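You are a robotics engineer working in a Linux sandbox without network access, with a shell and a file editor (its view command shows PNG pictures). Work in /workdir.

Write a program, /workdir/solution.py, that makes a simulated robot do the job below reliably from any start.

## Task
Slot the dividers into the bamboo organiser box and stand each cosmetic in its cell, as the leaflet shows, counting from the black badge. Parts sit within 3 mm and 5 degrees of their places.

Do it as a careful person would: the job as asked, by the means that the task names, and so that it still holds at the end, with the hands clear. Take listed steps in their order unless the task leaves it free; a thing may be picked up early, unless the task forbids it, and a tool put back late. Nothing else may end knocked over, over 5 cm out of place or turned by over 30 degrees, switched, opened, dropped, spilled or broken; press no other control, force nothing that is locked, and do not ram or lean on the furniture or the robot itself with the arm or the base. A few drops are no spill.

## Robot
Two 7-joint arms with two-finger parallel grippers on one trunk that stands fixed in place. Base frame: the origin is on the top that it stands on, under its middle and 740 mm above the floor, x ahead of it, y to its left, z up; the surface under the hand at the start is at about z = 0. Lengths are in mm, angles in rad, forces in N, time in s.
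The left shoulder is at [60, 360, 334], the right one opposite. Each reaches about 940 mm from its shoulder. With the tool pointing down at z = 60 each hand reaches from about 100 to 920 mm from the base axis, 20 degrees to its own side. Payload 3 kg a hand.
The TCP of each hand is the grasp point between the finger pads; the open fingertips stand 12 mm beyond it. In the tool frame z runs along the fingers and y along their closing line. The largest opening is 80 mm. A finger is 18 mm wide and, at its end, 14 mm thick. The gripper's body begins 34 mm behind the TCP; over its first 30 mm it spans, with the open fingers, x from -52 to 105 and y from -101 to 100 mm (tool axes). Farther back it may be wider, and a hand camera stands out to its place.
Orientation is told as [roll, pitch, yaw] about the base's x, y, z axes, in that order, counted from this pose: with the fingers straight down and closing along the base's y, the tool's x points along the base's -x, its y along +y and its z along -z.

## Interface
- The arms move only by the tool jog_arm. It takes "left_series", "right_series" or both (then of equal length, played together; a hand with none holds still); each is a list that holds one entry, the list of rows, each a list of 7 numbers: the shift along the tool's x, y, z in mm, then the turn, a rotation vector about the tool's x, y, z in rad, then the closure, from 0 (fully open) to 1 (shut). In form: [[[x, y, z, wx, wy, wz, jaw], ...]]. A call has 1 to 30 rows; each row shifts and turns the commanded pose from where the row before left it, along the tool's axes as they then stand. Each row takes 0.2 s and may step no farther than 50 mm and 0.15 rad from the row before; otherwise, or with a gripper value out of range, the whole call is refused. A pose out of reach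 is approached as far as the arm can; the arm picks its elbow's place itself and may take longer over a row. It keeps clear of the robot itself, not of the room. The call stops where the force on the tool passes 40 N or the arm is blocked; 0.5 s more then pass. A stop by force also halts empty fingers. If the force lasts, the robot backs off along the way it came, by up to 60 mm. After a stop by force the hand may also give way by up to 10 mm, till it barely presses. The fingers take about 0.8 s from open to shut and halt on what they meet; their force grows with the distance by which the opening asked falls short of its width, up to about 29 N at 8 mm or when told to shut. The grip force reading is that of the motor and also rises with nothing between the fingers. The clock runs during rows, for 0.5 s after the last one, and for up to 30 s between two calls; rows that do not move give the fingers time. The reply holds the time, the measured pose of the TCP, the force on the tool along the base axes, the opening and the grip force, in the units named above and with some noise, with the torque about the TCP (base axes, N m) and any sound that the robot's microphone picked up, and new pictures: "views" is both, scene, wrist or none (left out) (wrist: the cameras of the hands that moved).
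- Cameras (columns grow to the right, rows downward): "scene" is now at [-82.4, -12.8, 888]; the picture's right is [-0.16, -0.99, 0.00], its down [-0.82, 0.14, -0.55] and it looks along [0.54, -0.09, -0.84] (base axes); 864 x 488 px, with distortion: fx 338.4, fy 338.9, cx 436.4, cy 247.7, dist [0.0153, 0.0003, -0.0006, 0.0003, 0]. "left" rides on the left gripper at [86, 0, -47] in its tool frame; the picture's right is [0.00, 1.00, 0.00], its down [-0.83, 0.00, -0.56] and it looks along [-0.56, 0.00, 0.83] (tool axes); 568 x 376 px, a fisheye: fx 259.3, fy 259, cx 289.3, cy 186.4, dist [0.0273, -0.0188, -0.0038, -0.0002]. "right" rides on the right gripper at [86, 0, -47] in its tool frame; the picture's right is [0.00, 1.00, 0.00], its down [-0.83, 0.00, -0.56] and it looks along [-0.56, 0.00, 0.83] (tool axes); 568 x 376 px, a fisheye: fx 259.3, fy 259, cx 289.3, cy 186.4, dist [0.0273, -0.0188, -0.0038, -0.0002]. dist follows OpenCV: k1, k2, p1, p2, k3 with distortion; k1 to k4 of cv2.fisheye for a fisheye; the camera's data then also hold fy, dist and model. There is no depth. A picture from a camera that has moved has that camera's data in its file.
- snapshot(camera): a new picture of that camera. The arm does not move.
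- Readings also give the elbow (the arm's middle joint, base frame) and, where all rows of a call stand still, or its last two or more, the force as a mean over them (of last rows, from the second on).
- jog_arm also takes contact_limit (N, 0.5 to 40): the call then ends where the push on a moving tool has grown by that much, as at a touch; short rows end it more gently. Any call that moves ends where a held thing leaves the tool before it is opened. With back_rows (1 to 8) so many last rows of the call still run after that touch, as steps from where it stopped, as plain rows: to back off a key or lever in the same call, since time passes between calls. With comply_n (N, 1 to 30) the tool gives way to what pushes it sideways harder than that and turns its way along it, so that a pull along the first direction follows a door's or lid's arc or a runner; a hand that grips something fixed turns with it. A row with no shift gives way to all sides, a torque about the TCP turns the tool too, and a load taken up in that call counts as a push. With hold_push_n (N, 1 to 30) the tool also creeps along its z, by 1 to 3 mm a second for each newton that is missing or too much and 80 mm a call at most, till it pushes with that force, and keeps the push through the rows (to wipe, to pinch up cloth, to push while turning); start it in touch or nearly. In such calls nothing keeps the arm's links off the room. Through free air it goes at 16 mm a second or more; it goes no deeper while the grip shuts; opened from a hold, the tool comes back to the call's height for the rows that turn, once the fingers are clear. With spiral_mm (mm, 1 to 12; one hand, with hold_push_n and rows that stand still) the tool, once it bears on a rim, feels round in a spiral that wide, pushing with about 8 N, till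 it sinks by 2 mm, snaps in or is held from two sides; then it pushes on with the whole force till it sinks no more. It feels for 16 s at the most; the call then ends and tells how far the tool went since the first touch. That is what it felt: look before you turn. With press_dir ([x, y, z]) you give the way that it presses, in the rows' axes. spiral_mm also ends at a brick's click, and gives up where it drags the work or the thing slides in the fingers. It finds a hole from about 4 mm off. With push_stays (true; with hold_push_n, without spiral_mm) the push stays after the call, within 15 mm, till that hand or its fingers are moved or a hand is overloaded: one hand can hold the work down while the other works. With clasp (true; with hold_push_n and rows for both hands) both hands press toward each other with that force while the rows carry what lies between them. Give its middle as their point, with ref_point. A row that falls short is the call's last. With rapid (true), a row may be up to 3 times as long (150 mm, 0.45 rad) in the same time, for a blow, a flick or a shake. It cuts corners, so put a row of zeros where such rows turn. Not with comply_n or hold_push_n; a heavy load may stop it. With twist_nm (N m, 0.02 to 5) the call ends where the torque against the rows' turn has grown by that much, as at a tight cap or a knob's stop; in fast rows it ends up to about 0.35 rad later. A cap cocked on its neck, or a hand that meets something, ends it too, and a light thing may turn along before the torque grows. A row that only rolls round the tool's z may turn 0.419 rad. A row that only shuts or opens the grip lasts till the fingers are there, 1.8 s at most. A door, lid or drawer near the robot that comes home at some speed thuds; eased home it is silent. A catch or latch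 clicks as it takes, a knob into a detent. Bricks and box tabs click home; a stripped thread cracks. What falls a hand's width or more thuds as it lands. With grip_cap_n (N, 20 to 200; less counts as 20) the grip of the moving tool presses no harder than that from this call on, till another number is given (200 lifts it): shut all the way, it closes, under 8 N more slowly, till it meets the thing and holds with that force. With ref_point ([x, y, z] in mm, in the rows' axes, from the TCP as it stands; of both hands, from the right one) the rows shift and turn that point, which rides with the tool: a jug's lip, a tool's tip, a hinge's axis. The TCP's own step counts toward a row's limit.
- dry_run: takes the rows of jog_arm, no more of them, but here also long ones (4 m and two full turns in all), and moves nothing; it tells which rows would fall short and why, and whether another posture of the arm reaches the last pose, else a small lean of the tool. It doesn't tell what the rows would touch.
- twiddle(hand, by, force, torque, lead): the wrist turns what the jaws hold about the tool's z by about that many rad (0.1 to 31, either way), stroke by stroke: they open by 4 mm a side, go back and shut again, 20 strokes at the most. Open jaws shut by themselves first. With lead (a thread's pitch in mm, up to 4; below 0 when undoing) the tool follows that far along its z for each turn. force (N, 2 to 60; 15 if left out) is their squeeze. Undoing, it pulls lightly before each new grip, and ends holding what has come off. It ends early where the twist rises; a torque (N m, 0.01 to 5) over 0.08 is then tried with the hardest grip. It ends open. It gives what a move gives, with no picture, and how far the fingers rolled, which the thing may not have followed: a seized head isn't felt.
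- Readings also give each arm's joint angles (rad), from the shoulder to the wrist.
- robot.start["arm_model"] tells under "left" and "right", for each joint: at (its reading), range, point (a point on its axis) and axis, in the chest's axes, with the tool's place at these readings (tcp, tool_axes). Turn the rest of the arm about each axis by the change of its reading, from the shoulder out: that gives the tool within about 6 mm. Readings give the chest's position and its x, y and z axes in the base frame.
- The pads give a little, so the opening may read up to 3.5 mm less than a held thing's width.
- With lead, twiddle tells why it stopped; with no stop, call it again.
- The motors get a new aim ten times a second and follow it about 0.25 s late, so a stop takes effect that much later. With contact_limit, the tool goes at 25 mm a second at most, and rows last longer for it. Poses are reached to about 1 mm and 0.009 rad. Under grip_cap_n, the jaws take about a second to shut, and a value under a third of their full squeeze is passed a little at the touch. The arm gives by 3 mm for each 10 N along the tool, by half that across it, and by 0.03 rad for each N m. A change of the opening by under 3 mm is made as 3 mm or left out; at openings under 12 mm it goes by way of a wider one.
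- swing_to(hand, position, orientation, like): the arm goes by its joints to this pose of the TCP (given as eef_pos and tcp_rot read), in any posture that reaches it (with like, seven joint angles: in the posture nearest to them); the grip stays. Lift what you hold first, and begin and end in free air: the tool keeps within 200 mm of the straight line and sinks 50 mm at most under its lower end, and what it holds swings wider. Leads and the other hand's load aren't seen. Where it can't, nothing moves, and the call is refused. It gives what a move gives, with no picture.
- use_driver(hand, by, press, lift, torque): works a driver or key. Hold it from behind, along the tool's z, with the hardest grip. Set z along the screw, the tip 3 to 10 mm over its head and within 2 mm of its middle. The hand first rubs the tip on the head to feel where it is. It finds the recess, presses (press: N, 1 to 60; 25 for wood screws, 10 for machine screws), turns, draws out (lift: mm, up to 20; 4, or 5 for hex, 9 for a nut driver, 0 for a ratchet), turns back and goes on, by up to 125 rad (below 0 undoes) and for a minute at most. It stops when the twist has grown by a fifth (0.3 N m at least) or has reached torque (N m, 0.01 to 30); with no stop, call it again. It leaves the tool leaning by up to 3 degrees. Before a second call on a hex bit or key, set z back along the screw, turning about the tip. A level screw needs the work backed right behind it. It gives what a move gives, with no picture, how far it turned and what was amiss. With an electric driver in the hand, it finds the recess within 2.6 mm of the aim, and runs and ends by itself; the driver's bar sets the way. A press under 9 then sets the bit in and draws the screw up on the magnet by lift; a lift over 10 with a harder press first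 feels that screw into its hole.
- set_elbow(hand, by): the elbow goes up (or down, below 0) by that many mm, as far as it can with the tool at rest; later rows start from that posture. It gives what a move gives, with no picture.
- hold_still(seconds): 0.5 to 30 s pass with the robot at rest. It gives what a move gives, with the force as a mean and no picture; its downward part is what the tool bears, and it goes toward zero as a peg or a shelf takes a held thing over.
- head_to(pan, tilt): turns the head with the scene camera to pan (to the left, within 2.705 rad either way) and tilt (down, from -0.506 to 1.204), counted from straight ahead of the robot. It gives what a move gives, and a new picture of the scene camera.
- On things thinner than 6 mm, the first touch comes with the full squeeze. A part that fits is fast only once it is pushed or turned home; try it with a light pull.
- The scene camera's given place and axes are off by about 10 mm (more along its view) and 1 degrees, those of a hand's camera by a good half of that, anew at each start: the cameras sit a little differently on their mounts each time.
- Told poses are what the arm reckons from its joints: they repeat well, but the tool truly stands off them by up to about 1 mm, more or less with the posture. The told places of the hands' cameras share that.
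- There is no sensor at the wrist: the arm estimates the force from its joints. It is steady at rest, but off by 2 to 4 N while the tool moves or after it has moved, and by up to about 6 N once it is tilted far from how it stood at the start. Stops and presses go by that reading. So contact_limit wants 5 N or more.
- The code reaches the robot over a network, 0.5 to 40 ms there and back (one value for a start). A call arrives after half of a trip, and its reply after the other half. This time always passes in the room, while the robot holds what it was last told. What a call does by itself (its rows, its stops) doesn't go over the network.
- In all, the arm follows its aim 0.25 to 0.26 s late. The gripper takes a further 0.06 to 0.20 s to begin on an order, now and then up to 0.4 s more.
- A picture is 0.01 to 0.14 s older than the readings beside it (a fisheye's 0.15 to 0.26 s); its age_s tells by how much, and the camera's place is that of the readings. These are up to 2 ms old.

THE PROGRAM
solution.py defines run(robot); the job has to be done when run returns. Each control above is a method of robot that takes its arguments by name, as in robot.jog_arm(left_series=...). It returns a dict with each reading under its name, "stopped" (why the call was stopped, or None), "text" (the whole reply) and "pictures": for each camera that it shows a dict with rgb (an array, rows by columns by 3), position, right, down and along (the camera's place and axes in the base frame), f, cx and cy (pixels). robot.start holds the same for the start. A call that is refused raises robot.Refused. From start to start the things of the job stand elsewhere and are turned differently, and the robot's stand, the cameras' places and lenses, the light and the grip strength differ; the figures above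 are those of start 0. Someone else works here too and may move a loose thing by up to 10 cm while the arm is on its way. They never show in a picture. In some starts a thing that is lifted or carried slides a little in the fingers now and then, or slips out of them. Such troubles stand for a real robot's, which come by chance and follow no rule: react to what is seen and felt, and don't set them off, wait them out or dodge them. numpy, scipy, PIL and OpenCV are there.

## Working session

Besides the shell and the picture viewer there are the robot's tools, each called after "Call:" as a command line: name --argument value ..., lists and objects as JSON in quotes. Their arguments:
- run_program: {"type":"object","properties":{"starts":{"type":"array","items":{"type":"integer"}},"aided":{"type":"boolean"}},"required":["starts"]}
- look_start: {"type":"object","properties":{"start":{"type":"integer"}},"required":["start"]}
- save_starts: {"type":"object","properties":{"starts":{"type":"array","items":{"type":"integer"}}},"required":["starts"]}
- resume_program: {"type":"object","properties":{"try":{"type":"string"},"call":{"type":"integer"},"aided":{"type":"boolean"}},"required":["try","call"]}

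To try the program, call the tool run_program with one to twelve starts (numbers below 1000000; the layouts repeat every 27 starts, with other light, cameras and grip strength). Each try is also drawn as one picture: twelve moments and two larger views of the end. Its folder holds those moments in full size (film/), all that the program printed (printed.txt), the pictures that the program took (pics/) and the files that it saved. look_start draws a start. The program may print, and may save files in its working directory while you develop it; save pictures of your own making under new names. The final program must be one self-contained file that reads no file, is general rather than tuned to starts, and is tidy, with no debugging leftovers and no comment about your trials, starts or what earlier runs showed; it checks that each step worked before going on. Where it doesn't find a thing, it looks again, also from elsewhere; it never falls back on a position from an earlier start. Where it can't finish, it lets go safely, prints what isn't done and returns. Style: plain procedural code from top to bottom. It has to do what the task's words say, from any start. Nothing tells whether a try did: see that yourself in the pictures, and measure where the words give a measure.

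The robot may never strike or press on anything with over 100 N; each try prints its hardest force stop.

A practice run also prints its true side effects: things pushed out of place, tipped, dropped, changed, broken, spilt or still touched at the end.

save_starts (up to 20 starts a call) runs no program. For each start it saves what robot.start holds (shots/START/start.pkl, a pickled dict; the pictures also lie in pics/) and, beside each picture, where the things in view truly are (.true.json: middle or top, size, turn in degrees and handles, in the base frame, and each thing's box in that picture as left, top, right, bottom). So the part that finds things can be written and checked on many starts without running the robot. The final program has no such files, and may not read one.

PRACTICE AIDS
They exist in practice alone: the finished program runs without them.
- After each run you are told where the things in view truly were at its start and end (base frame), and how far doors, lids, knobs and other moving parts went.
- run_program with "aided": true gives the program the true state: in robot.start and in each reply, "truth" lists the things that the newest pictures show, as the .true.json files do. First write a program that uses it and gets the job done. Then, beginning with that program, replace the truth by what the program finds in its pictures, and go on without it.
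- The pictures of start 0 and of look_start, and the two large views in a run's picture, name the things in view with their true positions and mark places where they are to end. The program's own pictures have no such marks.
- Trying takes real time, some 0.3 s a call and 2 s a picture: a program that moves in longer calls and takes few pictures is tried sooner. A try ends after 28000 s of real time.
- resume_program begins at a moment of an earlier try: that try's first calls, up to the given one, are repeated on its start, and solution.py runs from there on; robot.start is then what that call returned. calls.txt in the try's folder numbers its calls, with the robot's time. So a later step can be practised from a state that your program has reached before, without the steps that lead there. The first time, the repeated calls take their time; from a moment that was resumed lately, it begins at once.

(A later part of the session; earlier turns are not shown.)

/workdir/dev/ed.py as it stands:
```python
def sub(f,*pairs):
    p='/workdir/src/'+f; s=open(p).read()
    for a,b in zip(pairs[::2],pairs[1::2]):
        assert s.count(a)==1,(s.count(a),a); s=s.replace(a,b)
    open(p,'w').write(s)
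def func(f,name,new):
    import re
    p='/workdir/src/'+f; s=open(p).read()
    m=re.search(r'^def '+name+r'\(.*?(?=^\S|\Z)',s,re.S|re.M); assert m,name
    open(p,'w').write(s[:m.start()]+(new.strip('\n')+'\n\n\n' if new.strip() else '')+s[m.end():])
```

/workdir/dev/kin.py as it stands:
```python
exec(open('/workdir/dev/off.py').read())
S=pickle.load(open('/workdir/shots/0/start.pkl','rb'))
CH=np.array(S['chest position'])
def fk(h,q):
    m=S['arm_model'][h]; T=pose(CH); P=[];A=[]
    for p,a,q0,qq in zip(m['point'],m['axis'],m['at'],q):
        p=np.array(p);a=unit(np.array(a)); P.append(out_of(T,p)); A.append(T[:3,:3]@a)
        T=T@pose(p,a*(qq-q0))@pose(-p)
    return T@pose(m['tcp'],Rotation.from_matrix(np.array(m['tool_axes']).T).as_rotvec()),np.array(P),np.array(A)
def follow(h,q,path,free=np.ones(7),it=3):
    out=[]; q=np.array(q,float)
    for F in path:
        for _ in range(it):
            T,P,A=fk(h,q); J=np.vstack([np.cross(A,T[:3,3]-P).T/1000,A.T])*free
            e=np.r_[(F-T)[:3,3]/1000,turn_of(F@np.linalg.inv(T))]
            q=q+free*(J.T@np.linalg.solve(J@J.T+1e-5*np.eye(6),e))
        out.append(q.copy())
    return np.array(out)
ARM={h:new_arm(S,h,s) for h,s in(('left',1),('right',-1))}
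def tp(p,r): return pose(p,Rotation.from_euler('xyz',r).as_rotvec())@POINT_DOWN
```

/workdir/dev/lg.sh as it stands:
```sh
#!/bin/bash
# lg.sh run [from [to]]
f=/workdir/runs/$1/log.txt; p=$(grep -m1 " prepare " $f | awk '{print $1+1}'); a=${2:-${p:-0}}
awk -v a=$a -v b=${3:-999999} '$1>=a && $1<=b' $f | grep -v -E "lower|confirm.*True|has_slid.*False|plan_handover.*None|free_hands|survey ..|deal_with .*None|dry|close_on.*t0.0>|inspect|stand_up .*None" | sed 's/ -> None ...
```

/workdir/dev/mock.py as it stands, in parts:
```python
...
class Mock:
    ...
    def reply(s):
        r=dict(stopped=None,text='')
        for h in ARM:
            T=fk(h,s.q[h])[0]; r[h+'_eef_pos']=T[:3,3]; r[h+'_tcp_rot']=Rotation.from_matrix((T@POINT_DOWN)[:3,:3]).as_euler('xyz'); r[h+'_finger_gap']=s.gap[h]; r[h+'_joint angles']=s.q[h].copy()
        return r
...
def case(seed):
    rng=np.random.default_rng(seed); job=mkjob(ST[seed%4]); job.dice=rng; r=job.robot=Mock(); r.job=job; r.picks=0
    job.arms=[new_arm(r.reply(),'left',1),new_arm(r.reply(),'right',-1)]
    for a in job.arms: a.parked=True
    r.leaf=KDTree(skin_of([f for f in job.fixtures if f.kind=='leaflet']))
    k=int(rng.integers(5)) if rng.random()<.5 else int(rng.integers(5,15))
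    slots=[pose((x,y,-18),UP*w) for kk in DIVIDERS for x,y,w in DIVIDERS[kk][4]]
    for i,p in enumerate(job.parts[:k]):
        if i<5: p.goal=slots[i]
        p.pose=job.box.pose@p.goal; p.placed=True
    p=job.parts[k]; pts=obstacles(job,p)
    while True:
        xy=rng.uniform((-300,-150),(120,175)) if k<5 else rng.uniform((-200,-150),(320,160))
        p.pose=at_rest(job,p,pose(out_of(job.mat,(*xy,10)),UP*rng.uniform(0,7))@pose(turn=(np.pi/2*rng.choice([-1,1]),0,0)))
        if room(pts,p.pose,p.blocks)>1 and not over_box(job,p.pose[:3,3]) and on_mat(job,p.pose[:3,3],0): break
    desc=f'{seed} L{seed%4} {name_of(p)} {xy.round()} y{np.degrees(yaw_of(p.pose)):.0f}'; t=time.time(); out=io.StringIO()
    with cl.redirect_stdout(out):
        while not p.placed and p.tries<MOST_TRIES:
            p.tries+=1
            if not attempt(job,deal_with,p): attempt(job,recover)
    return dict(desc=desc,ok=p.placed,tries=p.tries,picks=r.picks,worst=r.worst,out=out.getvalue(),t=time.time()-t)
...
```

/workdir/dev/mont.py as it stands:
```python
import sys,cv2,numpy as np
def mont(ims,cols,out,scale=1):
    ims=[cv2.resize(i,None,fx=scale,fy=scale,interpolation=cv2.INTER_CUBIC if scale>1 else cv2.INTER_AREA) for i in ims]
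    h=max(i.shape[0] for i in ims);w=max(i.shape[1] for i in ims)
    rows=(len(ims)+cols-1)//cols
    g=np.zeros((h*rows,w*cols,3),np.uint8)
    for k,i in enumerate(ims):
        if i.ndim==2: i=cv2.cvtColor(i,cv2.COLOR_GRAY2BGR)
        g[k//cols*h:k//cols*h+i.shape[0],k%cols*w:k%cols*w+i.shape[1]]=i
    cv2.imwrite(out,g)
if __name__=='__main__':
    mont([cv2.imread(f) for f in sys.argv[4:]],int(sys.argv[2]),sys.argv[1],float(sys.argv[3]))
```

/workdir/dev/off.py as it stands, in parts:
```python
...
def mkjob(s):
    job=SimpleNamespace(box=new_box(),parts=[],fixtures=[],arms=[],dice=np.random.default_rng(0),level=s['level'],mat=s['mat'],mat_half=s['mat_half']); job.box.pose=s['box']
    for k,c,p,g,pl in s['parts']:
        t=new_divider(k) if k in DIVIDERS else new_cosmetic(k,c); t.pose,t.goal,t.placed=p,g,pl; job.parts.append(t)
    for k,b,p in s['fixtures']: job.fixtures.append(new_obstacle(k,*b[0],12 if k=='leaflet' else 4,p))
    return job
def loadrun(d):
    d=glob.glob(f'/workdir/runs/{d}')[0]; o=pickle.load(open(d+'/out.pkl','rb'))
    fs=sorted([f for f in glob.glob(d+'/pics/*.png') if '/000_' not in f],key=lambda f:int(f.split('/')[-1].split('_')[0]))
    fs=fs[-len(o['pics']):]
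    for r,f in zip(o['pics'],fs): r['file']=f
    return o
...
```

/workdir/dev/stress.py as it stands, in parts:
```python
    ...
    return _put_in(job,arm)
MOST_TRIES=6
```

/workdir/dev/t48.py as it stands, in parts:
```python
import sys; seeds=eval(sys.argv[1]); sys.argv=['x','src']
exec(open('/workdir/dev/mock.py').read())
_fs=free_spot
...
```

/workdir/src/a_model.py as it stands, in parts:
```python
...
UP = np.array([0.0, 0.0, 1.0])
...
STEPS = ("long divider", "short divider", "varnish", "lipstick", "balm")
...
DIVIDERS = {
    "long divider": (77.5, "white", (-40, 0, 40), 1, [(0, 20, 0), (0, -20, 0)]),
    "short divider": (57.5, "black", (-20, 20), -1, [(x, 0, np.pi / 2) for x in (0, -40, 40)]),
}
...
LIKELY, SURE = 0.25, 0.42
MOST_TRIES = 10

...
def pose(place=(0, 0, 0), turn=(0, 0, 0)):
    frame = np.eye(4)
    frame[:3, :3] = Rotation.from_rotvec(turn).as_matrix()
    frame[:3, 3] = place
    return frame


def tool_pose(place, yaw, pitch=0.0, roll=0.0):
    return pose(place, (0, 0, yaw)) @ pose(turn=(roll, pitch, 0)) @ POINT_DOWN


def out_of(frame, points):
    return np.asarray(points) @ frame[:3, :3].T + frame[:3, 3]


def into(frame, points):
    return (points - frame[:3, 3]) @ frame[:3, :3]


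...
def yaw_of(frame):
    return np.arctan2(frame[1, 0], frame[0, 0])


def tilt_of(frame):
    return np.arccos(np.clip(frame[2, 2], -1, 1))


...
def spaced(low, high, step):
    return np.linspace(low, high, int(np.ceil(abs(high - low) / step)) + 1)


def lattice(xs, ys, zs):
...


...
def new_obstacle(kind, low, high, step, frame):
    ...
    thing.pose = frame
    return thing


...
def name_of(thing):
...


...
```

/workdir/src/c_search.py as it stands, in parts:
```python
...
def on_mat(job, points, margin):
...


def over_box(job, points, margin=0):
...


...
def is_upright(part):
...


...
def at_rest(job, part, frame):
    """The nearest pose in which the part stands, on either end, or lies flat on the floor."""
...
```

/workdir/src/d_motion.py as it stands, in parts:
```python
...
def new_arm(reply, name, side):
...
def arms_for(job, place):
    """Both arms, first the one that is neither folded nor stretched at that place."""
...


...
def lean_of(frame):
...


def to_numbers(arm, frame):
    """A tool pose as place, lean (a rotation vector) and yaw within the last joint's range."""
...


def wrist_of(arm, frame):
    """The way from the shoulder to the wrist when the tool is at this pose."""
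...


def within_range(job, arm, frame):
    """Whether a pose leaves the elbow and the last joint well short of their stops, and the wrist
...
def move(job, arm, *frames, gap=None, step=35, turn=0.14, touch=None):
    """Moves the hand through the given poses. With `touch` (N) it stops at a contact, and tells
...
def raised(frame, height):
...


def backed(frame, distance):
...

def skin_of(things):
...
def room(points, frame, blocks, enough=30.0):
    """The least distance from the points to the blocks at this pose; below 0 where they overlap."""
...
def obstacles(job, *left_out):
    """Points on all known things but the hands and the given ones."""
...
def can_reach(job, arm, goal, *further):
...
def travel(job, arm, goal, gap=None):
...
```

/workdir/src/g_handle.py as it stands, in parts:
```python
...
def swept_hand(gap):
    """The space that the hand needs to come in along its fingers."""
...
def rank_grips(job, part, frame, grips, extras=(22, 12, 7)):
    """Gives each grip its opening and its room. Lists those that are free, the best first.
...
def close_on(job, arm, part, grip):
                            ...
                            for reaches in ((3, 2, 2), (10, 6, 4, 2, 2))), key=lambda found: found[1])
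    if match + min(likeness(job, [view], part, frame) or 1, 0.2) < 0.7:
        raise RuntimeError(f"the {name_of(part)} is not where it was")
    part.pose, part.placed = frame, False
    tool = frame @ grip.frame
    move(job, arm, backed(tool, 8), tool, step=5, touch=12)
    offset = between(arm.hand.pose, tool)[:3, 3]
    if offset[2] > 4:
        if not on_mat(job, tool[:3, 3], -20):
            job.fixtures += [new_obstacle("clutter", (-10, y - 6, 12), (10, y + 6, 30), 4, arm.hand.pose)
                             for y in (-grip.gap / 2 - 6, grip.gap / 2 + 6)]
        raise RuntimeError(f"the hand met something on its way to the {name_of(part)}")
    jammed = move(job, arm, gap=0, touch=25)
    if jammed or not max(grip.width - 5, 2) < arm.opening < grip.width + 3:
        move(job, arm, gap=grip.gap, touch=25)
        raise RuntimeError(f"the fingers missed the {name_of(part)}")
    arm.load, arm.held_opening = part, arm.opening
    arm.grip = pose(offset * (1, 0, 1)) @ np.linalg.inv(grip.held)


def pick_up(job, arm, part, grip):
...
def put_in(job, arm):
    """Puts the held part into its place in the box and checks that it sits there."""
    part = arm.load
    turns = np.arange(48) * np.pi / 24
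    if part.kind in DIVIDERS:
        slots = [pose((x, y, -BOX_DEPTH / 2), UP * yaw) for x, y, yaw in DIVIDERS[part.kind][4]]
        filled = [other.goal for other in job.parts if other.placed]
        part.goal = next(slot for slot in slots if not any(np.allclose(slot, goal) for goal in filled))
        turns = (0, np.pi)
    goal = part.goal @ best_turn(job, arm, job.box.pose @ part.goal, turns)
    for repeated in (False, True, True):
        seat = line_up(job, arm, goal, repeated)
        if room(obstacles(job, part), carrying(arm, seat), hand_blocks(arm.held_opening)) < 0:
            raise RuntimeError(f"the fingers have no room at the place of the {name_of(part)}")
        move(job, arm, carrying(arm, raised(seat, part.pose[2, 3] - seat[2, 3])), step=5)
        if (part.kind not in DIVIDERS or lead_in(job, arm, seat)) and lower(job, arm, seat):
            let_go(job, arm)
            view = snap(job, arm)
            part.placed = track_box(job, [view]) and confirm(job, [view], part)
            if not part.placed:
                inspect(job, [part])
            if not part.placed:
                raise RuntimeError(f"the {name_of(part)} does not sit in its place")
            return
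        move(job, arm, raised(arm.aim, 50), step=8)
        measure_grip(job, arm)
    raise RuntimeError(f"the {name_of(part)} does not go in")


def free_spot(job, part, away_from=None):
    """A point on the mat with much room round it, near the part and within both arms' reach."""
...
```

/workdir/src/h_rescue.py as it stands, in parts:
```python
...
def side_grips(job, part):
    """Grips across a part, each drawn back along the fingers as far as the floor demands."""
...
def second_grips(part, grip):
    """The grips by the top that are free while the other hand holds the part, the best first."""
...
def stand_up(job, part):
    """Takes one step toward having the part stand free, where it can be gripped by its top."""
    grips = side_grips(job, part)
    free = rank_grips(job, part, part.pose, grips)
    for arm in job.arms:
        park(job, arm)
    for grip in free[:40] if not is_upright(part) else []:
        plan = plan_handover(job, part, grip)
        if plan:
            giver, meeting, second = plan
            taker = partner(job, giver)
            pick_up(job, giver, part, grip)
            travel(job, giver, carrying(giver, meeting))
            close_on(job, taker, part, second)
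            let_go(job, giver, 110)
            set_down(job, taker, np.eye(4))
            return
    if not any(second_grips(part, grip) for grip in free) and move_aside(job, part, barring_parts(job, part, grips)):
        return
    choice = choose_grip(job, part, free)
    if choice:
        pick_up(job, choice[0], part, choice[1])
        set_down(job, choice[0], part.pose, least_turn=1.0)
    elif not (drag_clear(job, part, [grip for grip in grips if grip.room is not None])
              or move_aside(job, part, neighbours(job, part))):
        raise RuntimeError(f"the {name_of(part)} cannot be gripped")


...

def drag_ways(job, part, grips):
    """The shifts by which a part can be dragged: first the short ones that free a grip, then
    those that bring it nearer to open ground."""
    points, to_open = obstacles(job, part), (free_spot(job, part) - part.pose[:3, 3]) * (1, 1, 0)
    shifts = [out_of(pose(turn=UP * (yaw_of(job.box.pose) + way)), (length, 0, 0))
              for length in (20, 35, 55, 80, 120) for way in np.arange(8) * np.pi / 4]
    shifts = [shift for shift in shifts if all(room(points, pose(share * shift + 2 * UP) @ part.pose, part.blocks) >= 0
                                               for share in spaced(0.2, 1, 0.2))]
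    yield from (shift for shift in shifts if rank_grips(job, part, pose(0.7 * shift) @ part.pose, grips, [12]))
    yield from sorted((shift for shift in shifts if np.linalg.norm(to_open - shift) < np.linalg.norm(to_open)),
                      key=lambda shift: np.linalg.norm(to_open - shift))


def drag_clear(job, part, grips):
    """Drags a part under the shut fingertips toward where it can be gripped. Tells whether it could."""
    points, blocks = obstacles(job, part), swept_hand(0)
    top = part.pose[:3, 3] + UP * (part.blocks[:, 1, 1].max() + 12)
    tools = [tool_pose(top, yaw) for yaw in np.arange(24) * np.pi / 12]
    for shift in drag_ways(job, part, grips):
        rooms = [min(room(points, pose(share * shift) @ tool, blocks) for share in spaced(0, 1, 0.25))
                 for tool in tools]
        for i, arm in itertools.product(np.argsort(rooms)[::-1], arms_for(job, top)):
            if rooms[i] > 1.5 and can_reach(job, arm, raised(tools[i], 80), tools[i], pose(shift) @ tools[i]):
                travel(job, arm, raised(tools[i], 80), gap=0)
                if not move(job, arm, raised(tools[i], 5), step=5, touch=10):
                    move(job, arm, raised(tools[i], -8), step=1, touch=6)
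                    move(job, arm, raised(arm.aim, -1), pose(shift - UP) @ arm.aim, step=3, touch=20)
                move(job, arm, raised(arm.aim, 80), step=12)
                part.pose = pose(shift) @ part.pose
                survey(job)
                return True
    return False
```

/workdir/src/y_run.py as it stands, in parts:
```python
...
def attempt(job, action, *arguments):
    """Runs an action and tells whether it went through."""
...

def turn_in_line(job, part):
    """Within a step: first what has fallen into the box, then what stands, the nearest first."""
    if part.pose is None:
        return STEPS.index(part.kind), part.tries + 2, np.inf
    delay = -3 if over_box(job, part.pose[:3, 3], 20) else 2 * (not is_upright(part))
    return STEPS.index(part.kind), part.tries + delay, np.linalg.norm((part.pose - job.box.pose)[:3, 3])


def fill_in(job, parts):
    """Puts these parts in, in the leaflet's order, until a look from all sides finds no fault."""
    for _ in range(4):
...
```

```bash
cd /workdir && cat dev/off.py | head -60; cat dev/mv.sh; cat dev/mp.py; awk '$1>=473 && $1<=850' runs/058_start88/log.txt | cut -c1-190 | head -40
```

```text
import sys,glob,pickle,time
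sys.path.insert(0,'/workdir/dev')
for f in sorted(glob.glob('/workdir/src/[a-y]_*.py')): exec(compile(open(f).read(),f,'exec'))
from mont import mont
np.set_printoptions(precision=2,suppress=True,linewidth=200)
COLS=['red','teal','purple','yellow','pink','red','orange','green','blue','yellow']
KIND={'nail varnish':'varnish','lipstick tube':'lipstick','balm stick':'balm'}
def cam(): return SimpleNamespace(mount=np.eye(4),gain=np.full(3,1/140,np.float32),hand=None)
def truejob(T):
    job=SimpleNamespace(box=new_box(),parts=[],fixtures=[],arms=[],dice=np.random.default_rng(0),level=8.0); k=0
    for t in T:
        P=pose(t['centre'],(0,0,np.radians(t['yaw'])))
        if 'box' in t['name']: job.box.pose=P@pose((0,0,21)); continue
        if 'div' in t['name']: th=new_divider(t['name'])
        else: th=new_cosmetic(KIND[t['name']],COLS[k]); k+=1
        th.pose=P; job.parts.append(th)
    return job
PAL=np.array([[90,60,30],[230,170,210],[255,255,255],[0,0,0],[255,60,160],[255,0,0],[255,128,0],[255,255,0],[0,200,0],[0,200,200],[0,0,255],[130,0,200]],np.uint8)[:,::-1]
def bgr(v): return np.clip(v.image/v.gain,0,255).astype(np.uint8)[...,::-1].copy()
def labimg(v): return (PAL[v.labels]*np.where(v.valid,1,.4)[...,None]).astype(np.uint8)
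def draw(job,v,things,s=2):
    im=cv2.resize(bgr(v),None,fx=s,fy=s,interpolation=cv2.INTER_CUBIC)
    for t in things:
        if t.pose is None or not len(t.edges): continue
        for u in project(v,outline(job,v,t,t.pose)[0]): cv2.circle(im,tuple(np.rint((u+.5)*s-.5).astype(int).tolist()),1,(0,255,0),-1)
    return im
def load6(s):
    out=pickle.load(open(f'/workdir/runs/006_start{s}/out.pkl','rb')); job=truejob(out[0]['truth']); cams={h:cam() for h in('left','right','scene')}
    cal=pickle.load(open('/workdir/dev/cal.pkl','rb'))
    for h in('left','right'): cams[h].mount=pose(cal[s,h][:3],cal[s,h][3:])
    def V(r):
        h=list(r['pictures'])[0]; return new_view(r['pictures'][h],cams[h])
    return out,job,cams,V
def mkjob(s):
    job=SimpleNamespace(box=new_box(),parts=[],fixtures=[],arms=[],dice=np.random.default_rng(0),level=s['level'],mat=s['mat'],mat_half=s['mat_half']); job.box.pose=s['box']
    for k,c,p,g,pl in s['parts']:
        t=new_divider(k) if k in DIVIDERS else new_cosmetic(k,c); t.pose,t.goal,t.placed=p,g,pl; job.parts.append(t)
    for k,b,p in s['fixtures']: job.fixtures.append(new_obstacle(k,*b[0],12 if k=='leaflet' else 4,p))
    return job
def loadrun(d):
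    d=glob.glob(f'/workdir/runs/{d}')[0]; o=pickle.load(open(d+'/out.pkl','rb'))
    fs=sorted([f for f in glob.glob(d+'/pics/*.png') if '/000_' not in f],key=lambda f:int(f.split('/')[-1].split('_')[0]))
    fs=fs[-len(o['pics']):]
    for r,f in zip(o['pics'],fs): r['file']=f
    return o
def V(r,mount=None):
    h=list(r['pictures'])[0]; p=dict(r['pictures'][h]); p['rgb']=cv2.imread(r['file'])[...,::-1]
    c=cam()
    if h!='scene': c.mount=r['job']['arms'][h][1] if mount is None else mount
    return new_view(p,c)
#!/bin/bash
awk -v a=$2 -v b=$3 '$1>=a && $1<=b' /workdir/runs/$1/moves.txt | python3 -c "
import sys,re
for l in sys.stdin:
    m=re.findall(r'\[([-0-9., ]+)\]',l); w=l.split(); R=lambda s,n=None:str([round(float(x),n) for x in s.split(',')]).replace(',','')
    print(w[0],w[2][-20:],w[3][0],w[4],R(m[0]),R(m[1],1),R(m[3],1),R(m[4]) if len(m)>4 else '',l[l.index('[\''):].strip()[2:${W:-110}] if '[\'' in l else '')
"
import sys,glob
from PIL import Image,ImageDraw
d=sys.argv[1]; ns=sys.argv[2:]; c=3 if len(ns)>4 else 2
W=Image.new('RGB',(568*c,376*((len(ns)+c-1)//c)))
for i,n in enumerate(ns):
    p=glob.glob(f'{d}/pics/{int(n):03d}_*.png')[0]; im=Image.open(p).convert('RGB').resize((568,376)); ImageDraw.Draw(im).text((4,4),p.split('/')[-1],fill='yellow')
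    W.paste(im,((i%c)*568,(i//c)*376))
W.save('/workdir/dev/m.png')
 473    locate black short divider <[ 491.8 -325.5   16.4] y-50.3 t111.0> err[-0.2  0.5  0.4] true y130.0 t111 -> None m [0.46 0.37 0.46 0.49]
 473 survey () -> None 16.6s
 479    close_on black short divider <[ 528.9 -178.6   25.2] y167.3 t0.0> err[ 0.9  0.4 -0.8] true y167.0 t0 -> None m [0.91 0.91]
 484    has_slid black short divider <[495.1 -56.3  80.7] y-134.9 t0.3> err[ 0.1  0.7 -1.3] true y-135.0 t0 -> False m [1.]
 488    lower black short divider <[495.2 -56.5  30.9] y-134.9 t0.1> err[ 29.2 -28.5  -1.1] true y45.0 t0 -> True m []
 492    confirm black short divider <[495.3 -56.2  31.2] y-135.1 t0.0> err[ 0.3  0.8 -0.8] true y-135.0 t0 -> True m [0.9]
 492 deal_with (black short divider) -> None 0.4s
 507 move_aside (black short divider,()) -> False 0.0s
 580    locate black short divider <[ 493.6 -331.2    9.2] y-45.9 t90.0> err[ 0.6 -0.2 -0.8] true y134.0 t90 -> None m [0.45 0.41 0.43 0.48]
 580 survey () -> None 14.2s
 580 drag_clear (black short divider,()) -> True 14.4s
 580 stand_up (black short divider) -> None 14.5s
 580 deal_with (black short divider) -> None 15.9s
 594 move_aside (black short divider,()) -> False 0.0s
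 643 survey () -> None 1.9s
 643 drag_clear (black short divider,()) -> True 2.1s
 643 stand_up (black short divider) -> None 2.2s
 643 deal_with (black short divider) -> None 3.2s
 668 plan_handover (black short divider,held=<[46.5 10.6  0. ] y-0.0 t90.0> frame=<[46.5 10.6  0. ] y-0.0 t90.0> width=36.00 span=36.00 cost=1.32 gap=58.00 room=4.94) -> (right,<[399.7 -94.3
 672 ERR stand_up the hand met something on its way to the black short divider
 674 free_hands () -> None 0.0s
 713 survey () -> None 2.0s
 729 move_aside (black short divider,()) -> False 0.0s
 775 survey () -> None 1.8s
 775 drag_clear (black short divider,()) -> True 2.0s
 775 stand_up (black short divider) -> None 2.1s
 775 deal_with (black short divider) -> None 3.6s
 796 move_aside (black short divider,()) -> False 0.0s
 843 survey () -> None 1.9s
 843 drag_clear (black short divider,()) -> True 2.1s
 843 stand_up (black short divider) -> None 2.1s
 843 deal_with (black short divider) -> None 4.2s
```

```bash
cd /workdir && dev/mv.sh 058_start88 668 674; python3 - <<'E'
exec(open('/workdir/dev/off.py').read())
for d,a,b in(('058_start88',640,730),('058_start47',597,630)):
    o=loadrun(d); print(o['pics'][0].keys())
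    for r in o['pics']:
        n=r.get('n',r.get('call'))
        if n and a<=n<=b:
            t=[t for t in r['truth'] if 'short' in t['name'] and t['centre'][2]<20]
            print(n,r['file'].split('/')[-1],[(np.round(x['centre'],1),x['yaw']) for x in t],[p[:3,3] for k,c,p,g,pl in r['job']['parts'] if 'short' in k and not pl and p is not None])
E
```

```text
669 k_up/close_on/travel r 27 [528 -378 99] [0.0 0.0 2.3] [0.1 0.2 -0.1 2.5 0.1 0.4 -2.4] [210 -356 624] 
672 _up/pick_up/close_on r 18 [528 -377 27] [-0.0 0.0 2.3] [0.1 0.4 -0.1 2.5 0.1 0.2 -2.4] [267 -351 586] stopped in row 18 (right hand): the force on the tool changed by as much as was asked; the commanded pose no
673 ds/attempt/free_hand r 8 [526 -376 107] [-0.0 0.0 2.3] [0.1 0.2 -0.1 2.5 0.0 0.4 -2.4] [201 -356 628] 
674 ds/attempt/free_hand r 3 [527 -376 167] [-0.0 0.0 2.3] [0.1 0.0 -0.1 2.5 -0.0 0.6 -2.4] [153 -361 647] 
dict_keys(['n', 'stack', 'pictures', 'truth', 'job', 'file'])
643 699_right.png [(array([ 494., -345.,   10.]), 134.0)] [array([ 493.48, -351.24,    9.19])]
650 707_right.png [(array([ 494., -345.,   10.]), 134.0)] [array([ 493.48, -351.24,    9.19])]
654 711_right.png [(array([ 494., -345.,   10.]), 134.0)] [array([ 493.48, -351.24,    9.19])]
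658 715_right.png [(array([ 494., -345.,   10.]), 134.0)] [array([ 493.48, -351.24,    9.19])]
662 719_right.png [(array([ 494., -345.,   10.]), 134.0)] [array([ 493.48, -351.24,    9.19])]
671 728_right.png [(array([ 494., -345.,   10.]), 134.0)] [array([ 494.78, -344.66,    9.19])]
679 736_left.png [(array([ 494., -345.,   10.]), 134.0)] [array([ 494.16, -344.39,    9.19])]
685 743_right.png [(array([ 494., -345.,   10.]), 134.0)] [array([ 494.16, -344.39,    9.19])]
689 747_right.png [(array([ 494., -345.,   10.]), 134.0)] [array([ 494.16, -344.39,    9.19])]
696 754_left.png [(array([ 494., -345.,   10.]), 134.0)] [array([ 494.16, -344.39,    9.19])]
701 759_right.png [(array([ 494., -345.,   10.]), 134.0)] [array([ 494.16, -344.39,    9.19])]
705 763_right.png [(array([ 494., -345.,   10.]), 134.0)] [array([ 494.16, -344.39,    9.19])]
709 767_right.png [(array([ 494., -345.,   10.]), 134.0)] [array([ 494.16, -344.39,    9.19])]
713 771_right.png [(array([ 494., -345.,   10.]), 134.0)] [array([ 494.16, -344.39,    9.19])]
720 779_right.png [(array([ 494., -345.,   10.]), 134.0)] [array([ 494.16, -344.39,    9.19])]
724 783_right.png [(array([ 494., -345.,   10.]), 134.0)] [array([ 494.16, -344.39,    9.19])]
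728 787_right.png [(array([ 494., -345.,   10.]), 134.0)] [array([ 494.16, -344.39,    9.19])]
dict_keys(['n', 'stack', 'pictures', 'truth', 'job', 'file'])
597 649_right.png [(array([ 374., -317.,   17.]), 90.0)] []
603 655_right.png [(array([ 374., -317.,   17.]), 90.0)] [array([ 374.14, -317.31,   16.3 ])]
608 660_right.png [(array([ 374., -317.,   17.]), 90.0)] [array([ 374.14, -317.31,   16.3 ])]
618 671_left.png [(array([ 374., -317.,   17.]), 90.0)] [array([ 374.14, -317.31,   16.3 ])]
625 678_right.png [(array([ 374., -317.,   17.]), 90.0)] [array([ 374.14, -317.31,   16.3 ])]
```

```bash
cd /workdir && python3 dev/mp.py runs/058_start88 707 728 && cp dev/m.png dev/m1.png && python3 dev/mp.py runs/058_start47 655 660 && python3 -c "
from PIL import Image
a=Image.open('/workdir/dev/m1.png');b=Image.open('/workdir/dev/m.png');w=Image.new('RGB',(a.width,a.height*2));w.paste(a,(0,0));w.paste(b,(0,a.height));w.save('/workdir/dev/m.png')"; grep -n -A22 "^def hand_blocks" src/a_model.py; grep -n -A8 "^def floor_at\|^def on_mat\|^def best_fit" src/c_search.py
```

```text
214:def hand_blocks(gap):
215-    """The gripper with its camera and wrist, in the tool frame."""
216-    blocks = [((-20, -101, -55), (20, 101, -34)), ((-25, -101, -75), (25, 101, -55)),
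217-              ((-31, -101, -105), (31, 101, -75)), ((-52, -18, -92), (-25, 18, -42)),
218-              ((74, -14, -85), (108, 14, -41)), ((25, -8, -100), (80, 8, -64)),
219-              ((-52, -52, -280), (52, 52, -105))]
220-    for thick, low, high in ((14, -8, 12), (17, -13, -8), (21, -19, -13), (26, -34, -19)):
221-        blocks += [((-9.5, gap / 2, low), (9.5, gap / 2 + thick, high)),
222-                   ((-9.5, -gap / 2 - thick, low), (9.5, -gap / 2, high))]
223-    return np.array(blocks, float)
224-
225-
226-def hand_skin(gap):
227-    return np.vstack([block_points(low, high, max(8, min(high - low) / 4)) for low, high in hand_blocks(gap)])
228-
229-
230-def name_of(thing):
231-    return f"{thing.colour} {thing.kind}"
232-
233-
234-def others(job, *left_out):
235-    """All things whose place is known, but for the given ones."""
236-    return [thing for thing in (job.box, *job.parts, *job.fixtures, *(arm.hand for arm in job.arms))
12:def on_mat(job, points, margin):
13-    return (np.abs(into(job.mat, points)[..., :2]) < job.mat_half + margin).all(-1)
14-
15-
16-def over_box(job, points, margin=0):
17-    return (np.abs(into(job.box.pose, points)[..., :2]) < np.add(BOX_OUTER, margin)).all(-1)
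18-
19-
20-def inside(things, points, margin):
--
33:def floor_at(job, points):
34-    """The height of the table, the mat or the box's floor under these points."""
35-    return job.level + np.where(over_box(job, points), BOX_HEIGHT - BOX_DEPTH, -8.0 * ~on_mat(job, points, 0))
36-
37-
38-def is_upright(part):
39-    return part.pose is not None and tilt_of(part.pose) < 0.07
40-
41-
--
153:def best_fit(job, views, part, guesses):
154-    """The best fit near any of the guesses, with a leaning toward poses at rest."""
155-    def freely(start):
156-        confidence, frame = refit(job, views, part, start, ANY_WAY, (10, 7, 5, 4, 3, 2, 2))
157-        return 0.88 * confidence, frame
158-
159-    rolls = np.arange(4 if part.kind in DIVIDERS else 1) * np.pi / 4
160-    fits = [(0.0, None)]
161-    for guess in guesses:
```

View /workdir/dev/m.png

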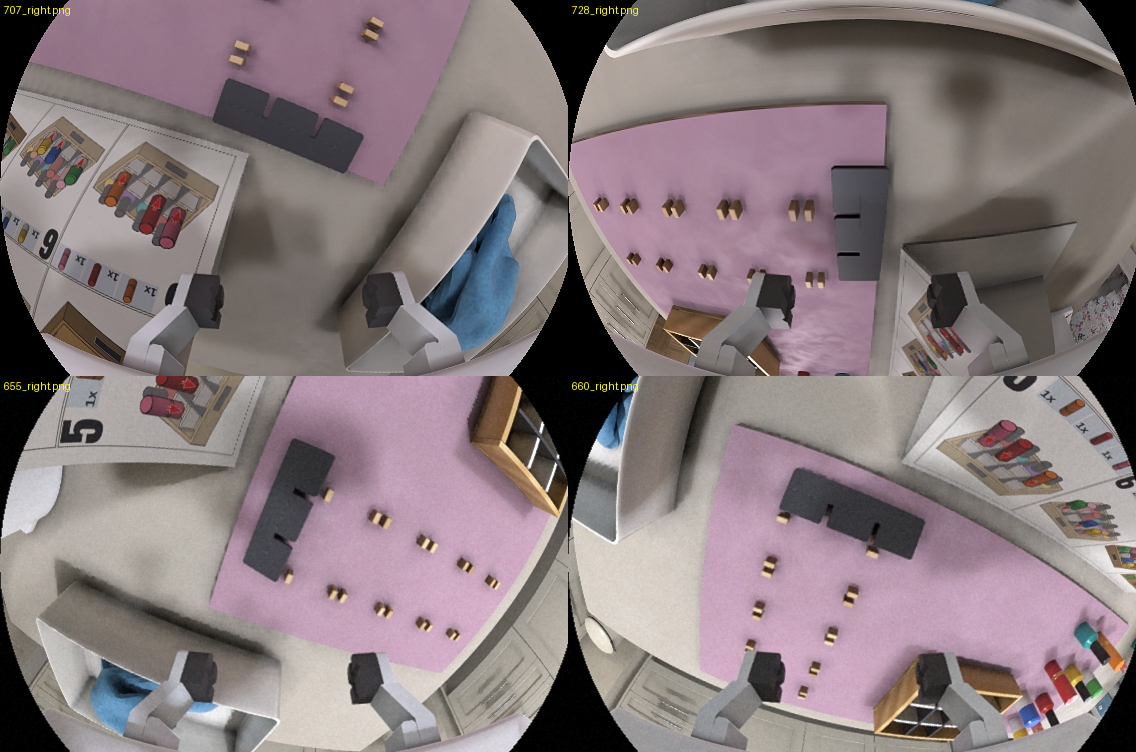

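```bash
cd /workdir && export OMP_NUM_THREADS=1 && cat > dev/t49.py <<'E'
# t49.py run call : mock from a logged state
import sys; run_,n_=sys.argv[1],int(sys.argv[2]); sys.argv=['x','src']
exec(open('/workdir/dev/mock.py').read())
o=pickle.load(open(f'/workdir/runs/{run_}/out.pkl','rb')); st=[r for r in o['pics'] if r['n']<=n_][-1]['job']
job=mkjob(st); r=job.robot=Mock(); r.job=job; r.picks=0
job.arms=[new_arm(r.reply(),'left',1),new_arm(r.reply(),'right',-1)]
for a in job.arms: a.parked=True
r.leaf=KDTree(skin_of([f for f in job.fixtures if f.kind=='leaflet']))
p=next(p for p in job.parts if p.pose is not None and not is_upright(p))
print(name_of(p),into(job.mat,p.pose[:3,3]))
gs=side_grips(job,p); free=rank_grips(job,p,p.pose,gs); print(len(gs),len(free))
for g in sorted([g for g in gs if g.room is not None],key=lambda g:-g.room)[:14]:
    T=p.pose@g.frame; a=job.arms[1]
    print(g.frame[:3,3].round(),round(lean_of(T),2),round(g.width),round(g.room,1),{k:round(room(skin_of([f for f in job.fixtures if f.kind==k]),T,swept_hand(g.gap)),1) for k in('leaflet','holder')},within_range(job,a,T),can_reach(job,a,backed(T,80),T),len(second_grips(p,g)),round(to_numbers(a,T)[6],2),round(r.leaf.query(a.shoulder+wrist_of(a,T))[0]),round(np.linalg.norm(wrist_of(a,T))))
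L=[f for f in job.fixtures if f.kind=='leaflet']
for f in L: print(f.blocks,out_of(f.pose,lattice(*f.blocks[0].T).reshape(-1,3)).round())
print([ (t['name'],t['centre'],t.get('size'),t['yaw']) for t in o['pics'][0]['truth'] if 'div' not in t['name'] and t['name'] not in KIND])
E
python3 dev/t49.py 058_start47 627; grep -n -B2 -A6 '"leaflet"' src/e_setup.py
```

```text
black short divider [-215.31  129.85    9.06]
288 0
[35.  3. -1.] 0.01 35 -0.1 {'leaflet': np.float64(-0.1), 'holder': np.float64(4.5)} True False 2 -1.57 76 250
[35.  3. -1.] 0.01 35 -0.1 {'leaflet': np.float64(-0.1), 'holder': np.float64(4.5)} True False 2 1.57 76 250
[23.  3. -1.] 0.01 35 -5.3 {'leaflet': np.float64(-5.3), 'holder': np.float64(16.1)} False False 2 -1.57 73 251
[23.  3. -1.] 0.01 35 -5.3 {'leaflet': np.float64(-5.3), 'holder': np.float64(16.1)} False False 2 1.57 73 251
[46.  3. -1.] 0.01 35 -6.1 {'leaflet': np.float64(11.2), 'holder': np.float64(-6.1)} True False 4 -1.57 79 250
[46.  3. -1.] 0.01 35 -6.1 {'leaflet': np.float64(11.2), 'holder': np.float64(-6.1)} True False 4 1.57 79 250
[12.  3. -1.] 0.01 35 -11.5 {'leaflet': np.float64(-11.5), 'holder': np.float64(25.2)} False False 0 -1.57 71 252
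[12.  3. -1.] 0.01 35 -11.5 {'leaflet': np.float64(-11.5), 'holder': np.float64(25.2)} False False 0 1.57 71 252
[ 0.  3. -1.] 0.01 35 -17.3 {'leaflet': np.float64(-17.3), 'holder': np.float64(13.6)} False False 0 1.57 70 253
[ 0.  3. -1.] 0.01 35 -17.3 {'leaflet': np.float64(-17.3), 'holder': np.float64(13.6)} False False 0 -1.57 70 253
[-12.   3.  -1.] 0.01 35 -17.4 {'leaflet': np.float64(-17.4), 'holder': np.float64(2.0)} False False 0 -1.57 71 255
[-12.   3.  -1.] 0.01 35 -17.4 {'leaflet': np.float64(-17.4), 'holder': np.float64(2.0)} False False 0 1.57 71 255
[-23.   3.  -1.] 0.01 35 -17.4 {'leaflet': np.float64(-17.4), 'holder': np.float64(-6.3)} False False 2 -1.57 72 257
[-23.   3.  -1.] 0.01 35 -17.4 {'leaflet': np.float64(-17.4), 'holder': np.float64(-6.3)} False False 2 1.57 72 257
[[[-380.  -75.   -4.]
  [  70.  255.    8.]]] [[ 326. -318.   -6.]
 [ 336. -317.   -0.]
 [ 162. -327.  280.]
 [ 172. -326.  286.]
 [ 301.  132.   -6.]
 [ 312.  132.   -0.]
 [ 137.  123.  280.]
 [ 148.  123.  286.]]
[('bamboo organiser box', [560.0, -100.0, 29.0], [168.0, 128.0, 42.0], 90.0)]
191-    slope = np.arcsin(unit(corners[0] + corners[1] - corners[2] - corners[3])[2])
192-    frame = pose(corners.mean(0), (0, 0, np.arctan2(along[1], along[0]))) @ pose(turn=(slope, 0, 0))
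193:    job.fixtures.append(new_obstacle("leaflet", (-380, -75, -4), (70, 255, 8), 12, frame))
194-
195-
196-def overview(job, turn=0.0):
197-    """Pictures of the whole mat from over both of its long edges."""
198-    views = []
199-    for share, side in ((0.25, -1), (0.7, -1), (0.7, 1), (0.25, 1), (-0.2, 1), (-0.65, 1), (-0.65, -1), (-0.2, -1)):
```

```bash
cd /workdir && export OMP_NUM_THREADS=1 && grep -n "MOST_TRIES =" src/*.py && python3 - <<'E'
exec(open('dev/ed.py').read())
func('h_rescue.py','drag_ways','''
def drag_ways(job, part, grips):
    """The shifts by which a part can be dragged. Those toward open ground come first, and among
    them the short ones that free a grip."""
    points, to_open = obstacles(job, part), (free_spot(job, part) - part.pose[:3, 3]) * (1, 1, 0)
    least = min(room(points, raised(part.pose, 2), part.blocks) - 1, 0)
    shifts = [out_of(pose(turn=UP * (yaw_of(job.box.pose) + way)), (length, 0, 0))
              for length in (20, 35, 55, 80, 120) for way in np.arange(8) * np.pi / 4]
    shifts = [shift for shift in shifts if all(room(points, pose(share * shift + 2 * UP) @ part.pose, part.blocks)
                                               >= least for share in spaced(0.2, 1, 0.2))]

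    def gain(shift):
        return np.linalg.norm(to_open) - np.linalg.norm(to_open - shift)

    def frees(shift):
        return rank_grips(job, part, pose(0.7 * shift) @ part.pose, grips, [12])

    yield from filter(frees, (shift for shift in shifts if gain(shift) > 0))
    yield from sorted((shift for shift in shifts if gain(shift) > 10), key=gain, reverse=True)
    yield from filter(frees, (shift for shift in shifts if gain(shift) <= 0))
''')
func('h_rescue.py','drag_clear','''
def drag_clear(job, part, grips):
    """Drags a part under the shut fingertips toward where it can be gripped. Tells whether it could."""
    points, blocks = obstacles(job, part), swept_hand(0)
    for along in (0, -35, 35) if part.kind in DIVIDERS else (0,):
        top = out_of(part.pose, (along, 0, 0)) + UP * (part.blocks[:, 1, 1].max() + 12)
        tools = [tool_pose(top, yaw) for yaw in np.arange(24) * np.pi / 12]
        for shift in drag_ways(job, part, grips):
            rooms = [min(room(points, pose(share * shift) @ tool, blocks) for share in spaced(0, 1, 0.25))
                     for tool in tools]
            for i, arm in itertools.product(np.argsort(rooms)[::-1], arms_for(job, top)):
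                if rooms[i] > 1.5 and can_reach(job, arm, raised(tools[i], 80), tools[i], pose(shift) @ tools[i]):
                    drag(job, arm, tools[i], shift)
                    part.pose = pose(shift) @ part.pose
                    survey(job)
                    return True
    return False
''')
sub('h_rescue.py','def drag_clear(','''def drag(job, arm, tool, shift):
    travel(job, arm, raised(tool, 80), gap=0)
    if not move(job, arm, raised(tool, 5), step=5, touch=10):
        move(job, arm, raised(tool, -8), step=1, touch=6)
        move(job, arm, raised(arm.aim, -1), pose(shift - UP) @ arm.aim, step=3, touch=20)
    move(job, arm, raised(arm.aim, 80), step=12)


def drag_clear(''')
sub('g_handle.py','''        if not on_mat(job, tool[:3, 3], -20):
            job.fixtures += [new_obstacle("clutter", (-10, y - 6, 12), (10, y + 6, 30), 4, arm.hand.pose)
                             for y in (-grip.gap / 2 - 6, grip.gap / 2 + 6)]
''','''        tip = grip.gap / 2 + 7
        feet = out_of(arm.hand.pose, [(0, -tip, 12), (0, tip, 12), (0, -90, -34), (0, 90, -34), (95, 0, -41)])
        job.fixtures += [new_obstacle("clutter", (-6, -6, -18), (6, 6, 0), 4, pose(foot))
                         for foot in feet[~on_mat(job, feet, 20)]]
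''',
'''                raise RuntimeError(f"the {name_of(part)} does not sit in its place")
            return
''','''                raise RuntimeError(f"the {name_of(part)} does not sit in its place")
            part.tries = 0
            return
''')
sub('a_model.py','MOST_TRIES = 10','MOST_TRIES = 14')
E
cat >> dev/t49.py <<'E'
_d=drag
def drag(job,arm,tool,shift): print('drag',tool[:3,3].round(),shift.round()); _d(job,arm,tool,shift)
survey=lambda job: setattr(p,'pose',at_rest(job,p,p.pose)) if room(obstacles(job,p),at_rest(job,p,p.pose),p.blocks)>0 else None
while not p.placed and p.tries<6:
    p.tries+=1
    if not attempt(job,deal_with,p): attempt(job,recover)
    print(p.pose[:3,3].round(),round(tilt_of(p.pose),2))
print(r.worst)
E
python3 dev/t49.py 058_start47 627 | tail -14;  python3 dev/t49.py 058_start88 507 | tail -10
```

```text
src/a_model.py:68:MOST_TRIES = 10
 [ 162. -327.  280.]
 [ 172. -326.  286.]
 [ 301.  132.   -6.]
 [ 312.  132.   -0.]
 [ 137.  123.  280.]
 [ 148.  123.  286.]]
[('bamboo organiser box', [560.0, -100.0, 29.0], [168.0, 128.0, 42.0], 90.0)]
drag [ 374. -282.   30.] [ -0. 120.   0.]
[ 374. -197.    9.] 1.57
drag [ 374. -197.   23.] [55.  0.  0.]
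[ 429. -197.    9.] 1.57
[ 410. -202.   25.] 0.0
[561. -62.  31.] 0.0
{'leaf': (73.74, 'stand_up/drag_clear/drag/drag'), 'elbow': (452.33, 'stand_up/drag_clear/drag/drag'), 'low': (221.25, 'stand_up/drag_clear/drag/drag'), 'things': (3.12, 'attempt/deal_with/put_in/let_go'), 'hands': (12.86, 'deal_with/stand_up/close_on/close_on'), 'arms': (118.14, 'attempt/deal_with/stand_up/let_go'), 'closeviews': (4.0, 'attempt')}
 [  25. -189.  280.]
 [  32. -181.  286.]]
[('bamboo organiser box', [467.0, -28.0, 29.0], [168.0, 128.0, 42.0], 135.0)]
drag [ 492. -325.   30.] [-85.  85.   0.]
[ 407. -240.    9.] 1.57
drag [ 407. -240.   23.] [25. 25.  0.]
[ 432. -216.    9.] 1.57
[ 439. -210.   25.] 0.0
[439.  -0.  31.] 0.0
{'leaf': (74.64, 'stand_up/drag_clear/drag/drag'), 'elbow': (497.48, 'stand_up/pick_up/close_on/close_on'), 'low': (221.19, 'stand_up/drag_clear/drag/drag'), 'things': (-0.75, 'stand_up/drag_clear/drag/drag'), 'closeviews': (3.0, 'attempt'), 'hands': (20.57, 'deal_with/stand_up/close_on/close_on'), 'arms': (117.04, 'deal_with/stand_up/close_on/close_on')}
```

```bash
cd /workdir && N=60 W=130 dev/lg.sh 058_start47 1780 2200 | grep -v "deal_with"; echo; N=200 W=130 dev/lg.sh 058_start34 | grep -v "deal_with" | grep -E "purple|green|move_aside|drag"; grep -n -A8 "return SimpleNamespace" src/a_model.py
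```

```text
1820 locate red lipstick <[449.6 48.9 45.2] y-98.0 t0.0> err[-0.4 -0.1 -0.8] true y88.0 t0 m [0.97]
1851 INJECT pink lipstick 0.86 <[ 569.1 -106.1 149.4] y-8.3 t4.9>
1917 locate pink lipstick <[ 555.2 -115.1 52.8] y105.7 t29.5> err[ 0.2 -1.1 -0.2] true y121.0 t29 m [0.35 0.37 0.29 0.41]
1936 move_aside (pink lipstick,()) -> False
1936 drag_clear (pink lipstick,()) -> False
1951 set_down (right,<[0. 0. 0.] y0.0 t0.0>,[ 555.18 -114.67 52.69])
1951 move_aside (pink lipstick,(teal varnish,purple varnish,red varnish,orange lipstick,yellow varnish,blue balm,red lipstick)) ->
2004 locate teal varnish <[518.6 108.7 44.2] y5.0 t0.0> err[ 0.6 -0.3 -0.8] true y101.0 t0 m [0.97]
2056 move_aside (pink lipstick,()) -> False
2056 drag_clear (pink lipstick,()) -> False
2071 set_down (right,<[0. 0. 0.] y0.0 t0.0>,[ 555.23 -114.68 52.43])
2071 move_aside (pink lipstick,(teal varnish,purple varnish,red varnish,orange lipstick,yellow varnish,blue balm,red lipstick)) ->
2095 close_on pink lipstick <[ 555. -115.3 52.7] y105.8 t29.2> err[ 0. -1.3 -0.3] true y121.0 t29 m [0.81 0.82]
2136 INJECT blue balm 0.38 <[479.3 -70.6 130.3] y165.1 t2.1>
2196 locate blue balm <[ 449.9 -104. 21.9] y-42.2 t90.0> err[-0.1 0. -1.1] true y139.0 t90 m [0.92 0.92 0.92 0.92]

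 332 INJECT purple varnish 0.1 <[402.6 102.5 101.3] y178.2 t0.4>
 411 locate purple varnish <[375.9 49.6 23.2] y-35.4 t90.0> err[0.9 0.6 0.2] true y145.0 t91 m [0.44 0.47 0.39 0.55]
 629 move_aside (purple varnish,(blue balm,blue balm,blue balm,blue balm,blue balm)) -> True
 735 plan_handover (purple varnish,frame=<[ -2.4 7.6 -21.1] y78.7 t90.0> width=28.62 cost=3.19 gap=40.62 room=5.52) -> (left,<[399
 740 close_on purple varnish <[375.5 48.3 23.2] y-34.0 t90.0> err[ 0.5 -0.7 0.2] true y145.0 t91 m [0.73 0.73]
 751 close_on purple varnish <[398.6 -97.6 131.8] y-13.0 t50.1> err[0.6 0.4 1.8] true y117.0 t50 m [0.74]
 831 locate purple varnish <[310.1 65.5 45.3] y-75.6 t0.0> err[ 1.1 -0.5 0.3] true y116.0 t0 m [0.96]
 901 locate purple varnish <[243.3 57.2 23.1] y97.9 t90.0> err[0.3 0.2 0.1] true y97.0 t91 m [0.9 0.89 0.9 0.91]
 938 plan_handover (purple varnish,frame=<[ 0.5 -0.9 -12.8] y-90.6 t90.0> width=29.37 cost=3.75 gap=51.37 room=8.00) -> (right,<[3
 946 close_on purple varnish <[243.3 56.7 23.1] y96.7 t90.0> err[ 0.3 -0.3 0.1] true y97.0 t91 m [0.78 0.71]
 953 close_on purple varnish <[400.2 -97.6 102.7] y-20.5 t46.7> err[ 1.2 -1.6 -0.3] true y10.0 t48 m [0.79]
1144 move_aside (red lipstick,()) -> False
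1354 INJECT green balm 0.85 <[485.3 -19.6 142.3] y-95.9 t4.6>
1421 locate green balm None m [0.38 0.4 0.29 0.28]
1490 locate green balm None m [0. 0. 0. 0.]
138:    return SimpleNamespace(
139-        kind=kind, colour=colour, blocks=np.array(blocks, float), skin=np.array(skin, float),
140-        edges=np.array(edges, float), sides=np.array(sides, float).reshape(-1, 3),
141-        seams=np.array(seams, float).reshape(-1, 4),
142-        pose=None, last_seen=None, goal=None, placed=False, tries=0, doubted=0, **more)
143-
144-
145-def new_obstacle(kind, low, high, step, frame):
146-    thing = new_thing(kind, None, [(low, high)], block_points(low, high, step), [])
```

```bash
cd /workdir && export OMP_NUM_THREADS=1 && python3 - <<'E'
exec(open('dev/ed.py').read())
sub('a_model.py','placed=False, tries=0, doubted=0','placed=False, crowded=False, tries=0, doubted=0')
sub('h_rescue.py','''        if choice:
            pick_up(job, choice[0], other, choice[1])
''','''        if choice:
            part.crowded = True
            pick_up(job, choice[0], other, choice[1])
''')
func('y_run.py','turn_in_line','''
def turn_in_line(job, part):
    """A fallen part is righted before the neighbours that made way for it go back. Within a step:
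    first what has fallen into the box, then what stands, the nearest first."""
    if part.pose is None:
        return STEPS.index(part.kind), part.tries + 2, np.inf
    step = -1 if part.crowded and not is_upright(part) else STEPS.index(part.kind)
    delay = -3 if over_box(job, part.pose[:3, 3], 20) else 2 * (not is_upright(part))
    return step, part.tries + delay, np.linalg.norm((part.pose - job.box.pose)[:3, 3])
''')
E
sed -i 's/^MOST_TRIES=6/MOST_TRIES=9/' dev/stress.py
python3 - <<'E'
p='/workdir/dev/mock.py'; s=open(p).read()
s=s.replace("while not p.placed and p.tries<MOST_TRIES:","while not p.placed and p.tries<8:")
open(p,'w').write(s)
E
time python3 dev/mock.py src '[534,813,742,616,471,49]+list(range(1000,1300))'
```

```text
534 L2 white long divider [-240.  143.] y88 OK 0 3 {'leaf': (70.49, 'deal_with/stand_up/drag_clear/drag')} []
813 L1 black short divider [-258.  151.] y-122 FAIL 8 0 {'closeviews': (1.0, 'Pool/run/case/attempt')} ['the black short divider cannot be gripped.']
616 L0 black short divider [-263.  137.] y-66 FAIL 8 0 {'leaf': (57.65, 'deal_with/stand_up/drag_clear/drag')} []
471 L3 black short divider [-246.  154.] y-46 FAIL 8 0 {} ['the black short divider cannot be gripped.']
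49 L1 black short divider [-253.  140.] y-109 FAIL 8 0 {} ['the black short divider cannot be gripped.']
1018 L2 teal varnish [253. 102.] y-148 OK 0 4 {'things': (-3.62, 'deal_with/stand_up/set_down/lower')} []
1044 L0 black short divider [-287.  150.] y-47 OK 0 3 {'leaf': (71.43, 'stand_up/pick_up/close_on/close_on')} []
1060 L0 red lipstick [281. -12.] y94 OK 0 5 {'swing': (0.0, 'run/case/attempt/deal_with')} ['the left hand did not get to its aim: None.', 'the place of the red lipstick is out of reach.']
1099 L3 black short divider [-292.  150.] y-57 OK 0 3 {'leaf': (67.07, 'stand_up/pick_up/close_on/close_on')} []
1150 L2 black short divider [-238.  130.] y-11 OK 0 3 {'arms': (63.11, 'close_views/look/park/travel')} []
1191 L3 black short divider [-300.  161.] y-56 FAIL 8 0 {} ['the black short divider cannot be gripped.']
1200 L0 pink lipstick [155. -93.] y130 OK 0 4 {'things': (-8.97, 'deal_with/stand_up/set_down/lower')} []
1243 L3 black short divider [-22.  72.] y91 OK 0 4 {'things': (-0.29, 'deal_with/stand_up/set_down/lower')} []
1248 L0 black short divider [ 56. 114.] y-137 OK 0 4 {'things': (-0.39, 'deal_with/stand_up/set_down/let_go')} []
306 ok 301 tries [301   0   0   0   0   0   0   0   5] t 2.7 {'leaf': 4, 'elbow': 0, 'hands': 0, 'arms': 1, 'things': 4, 'limit': 0, 'swing': 1}
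real	7m0.111s
user	13m52.594s
sys	0m1.766s
```

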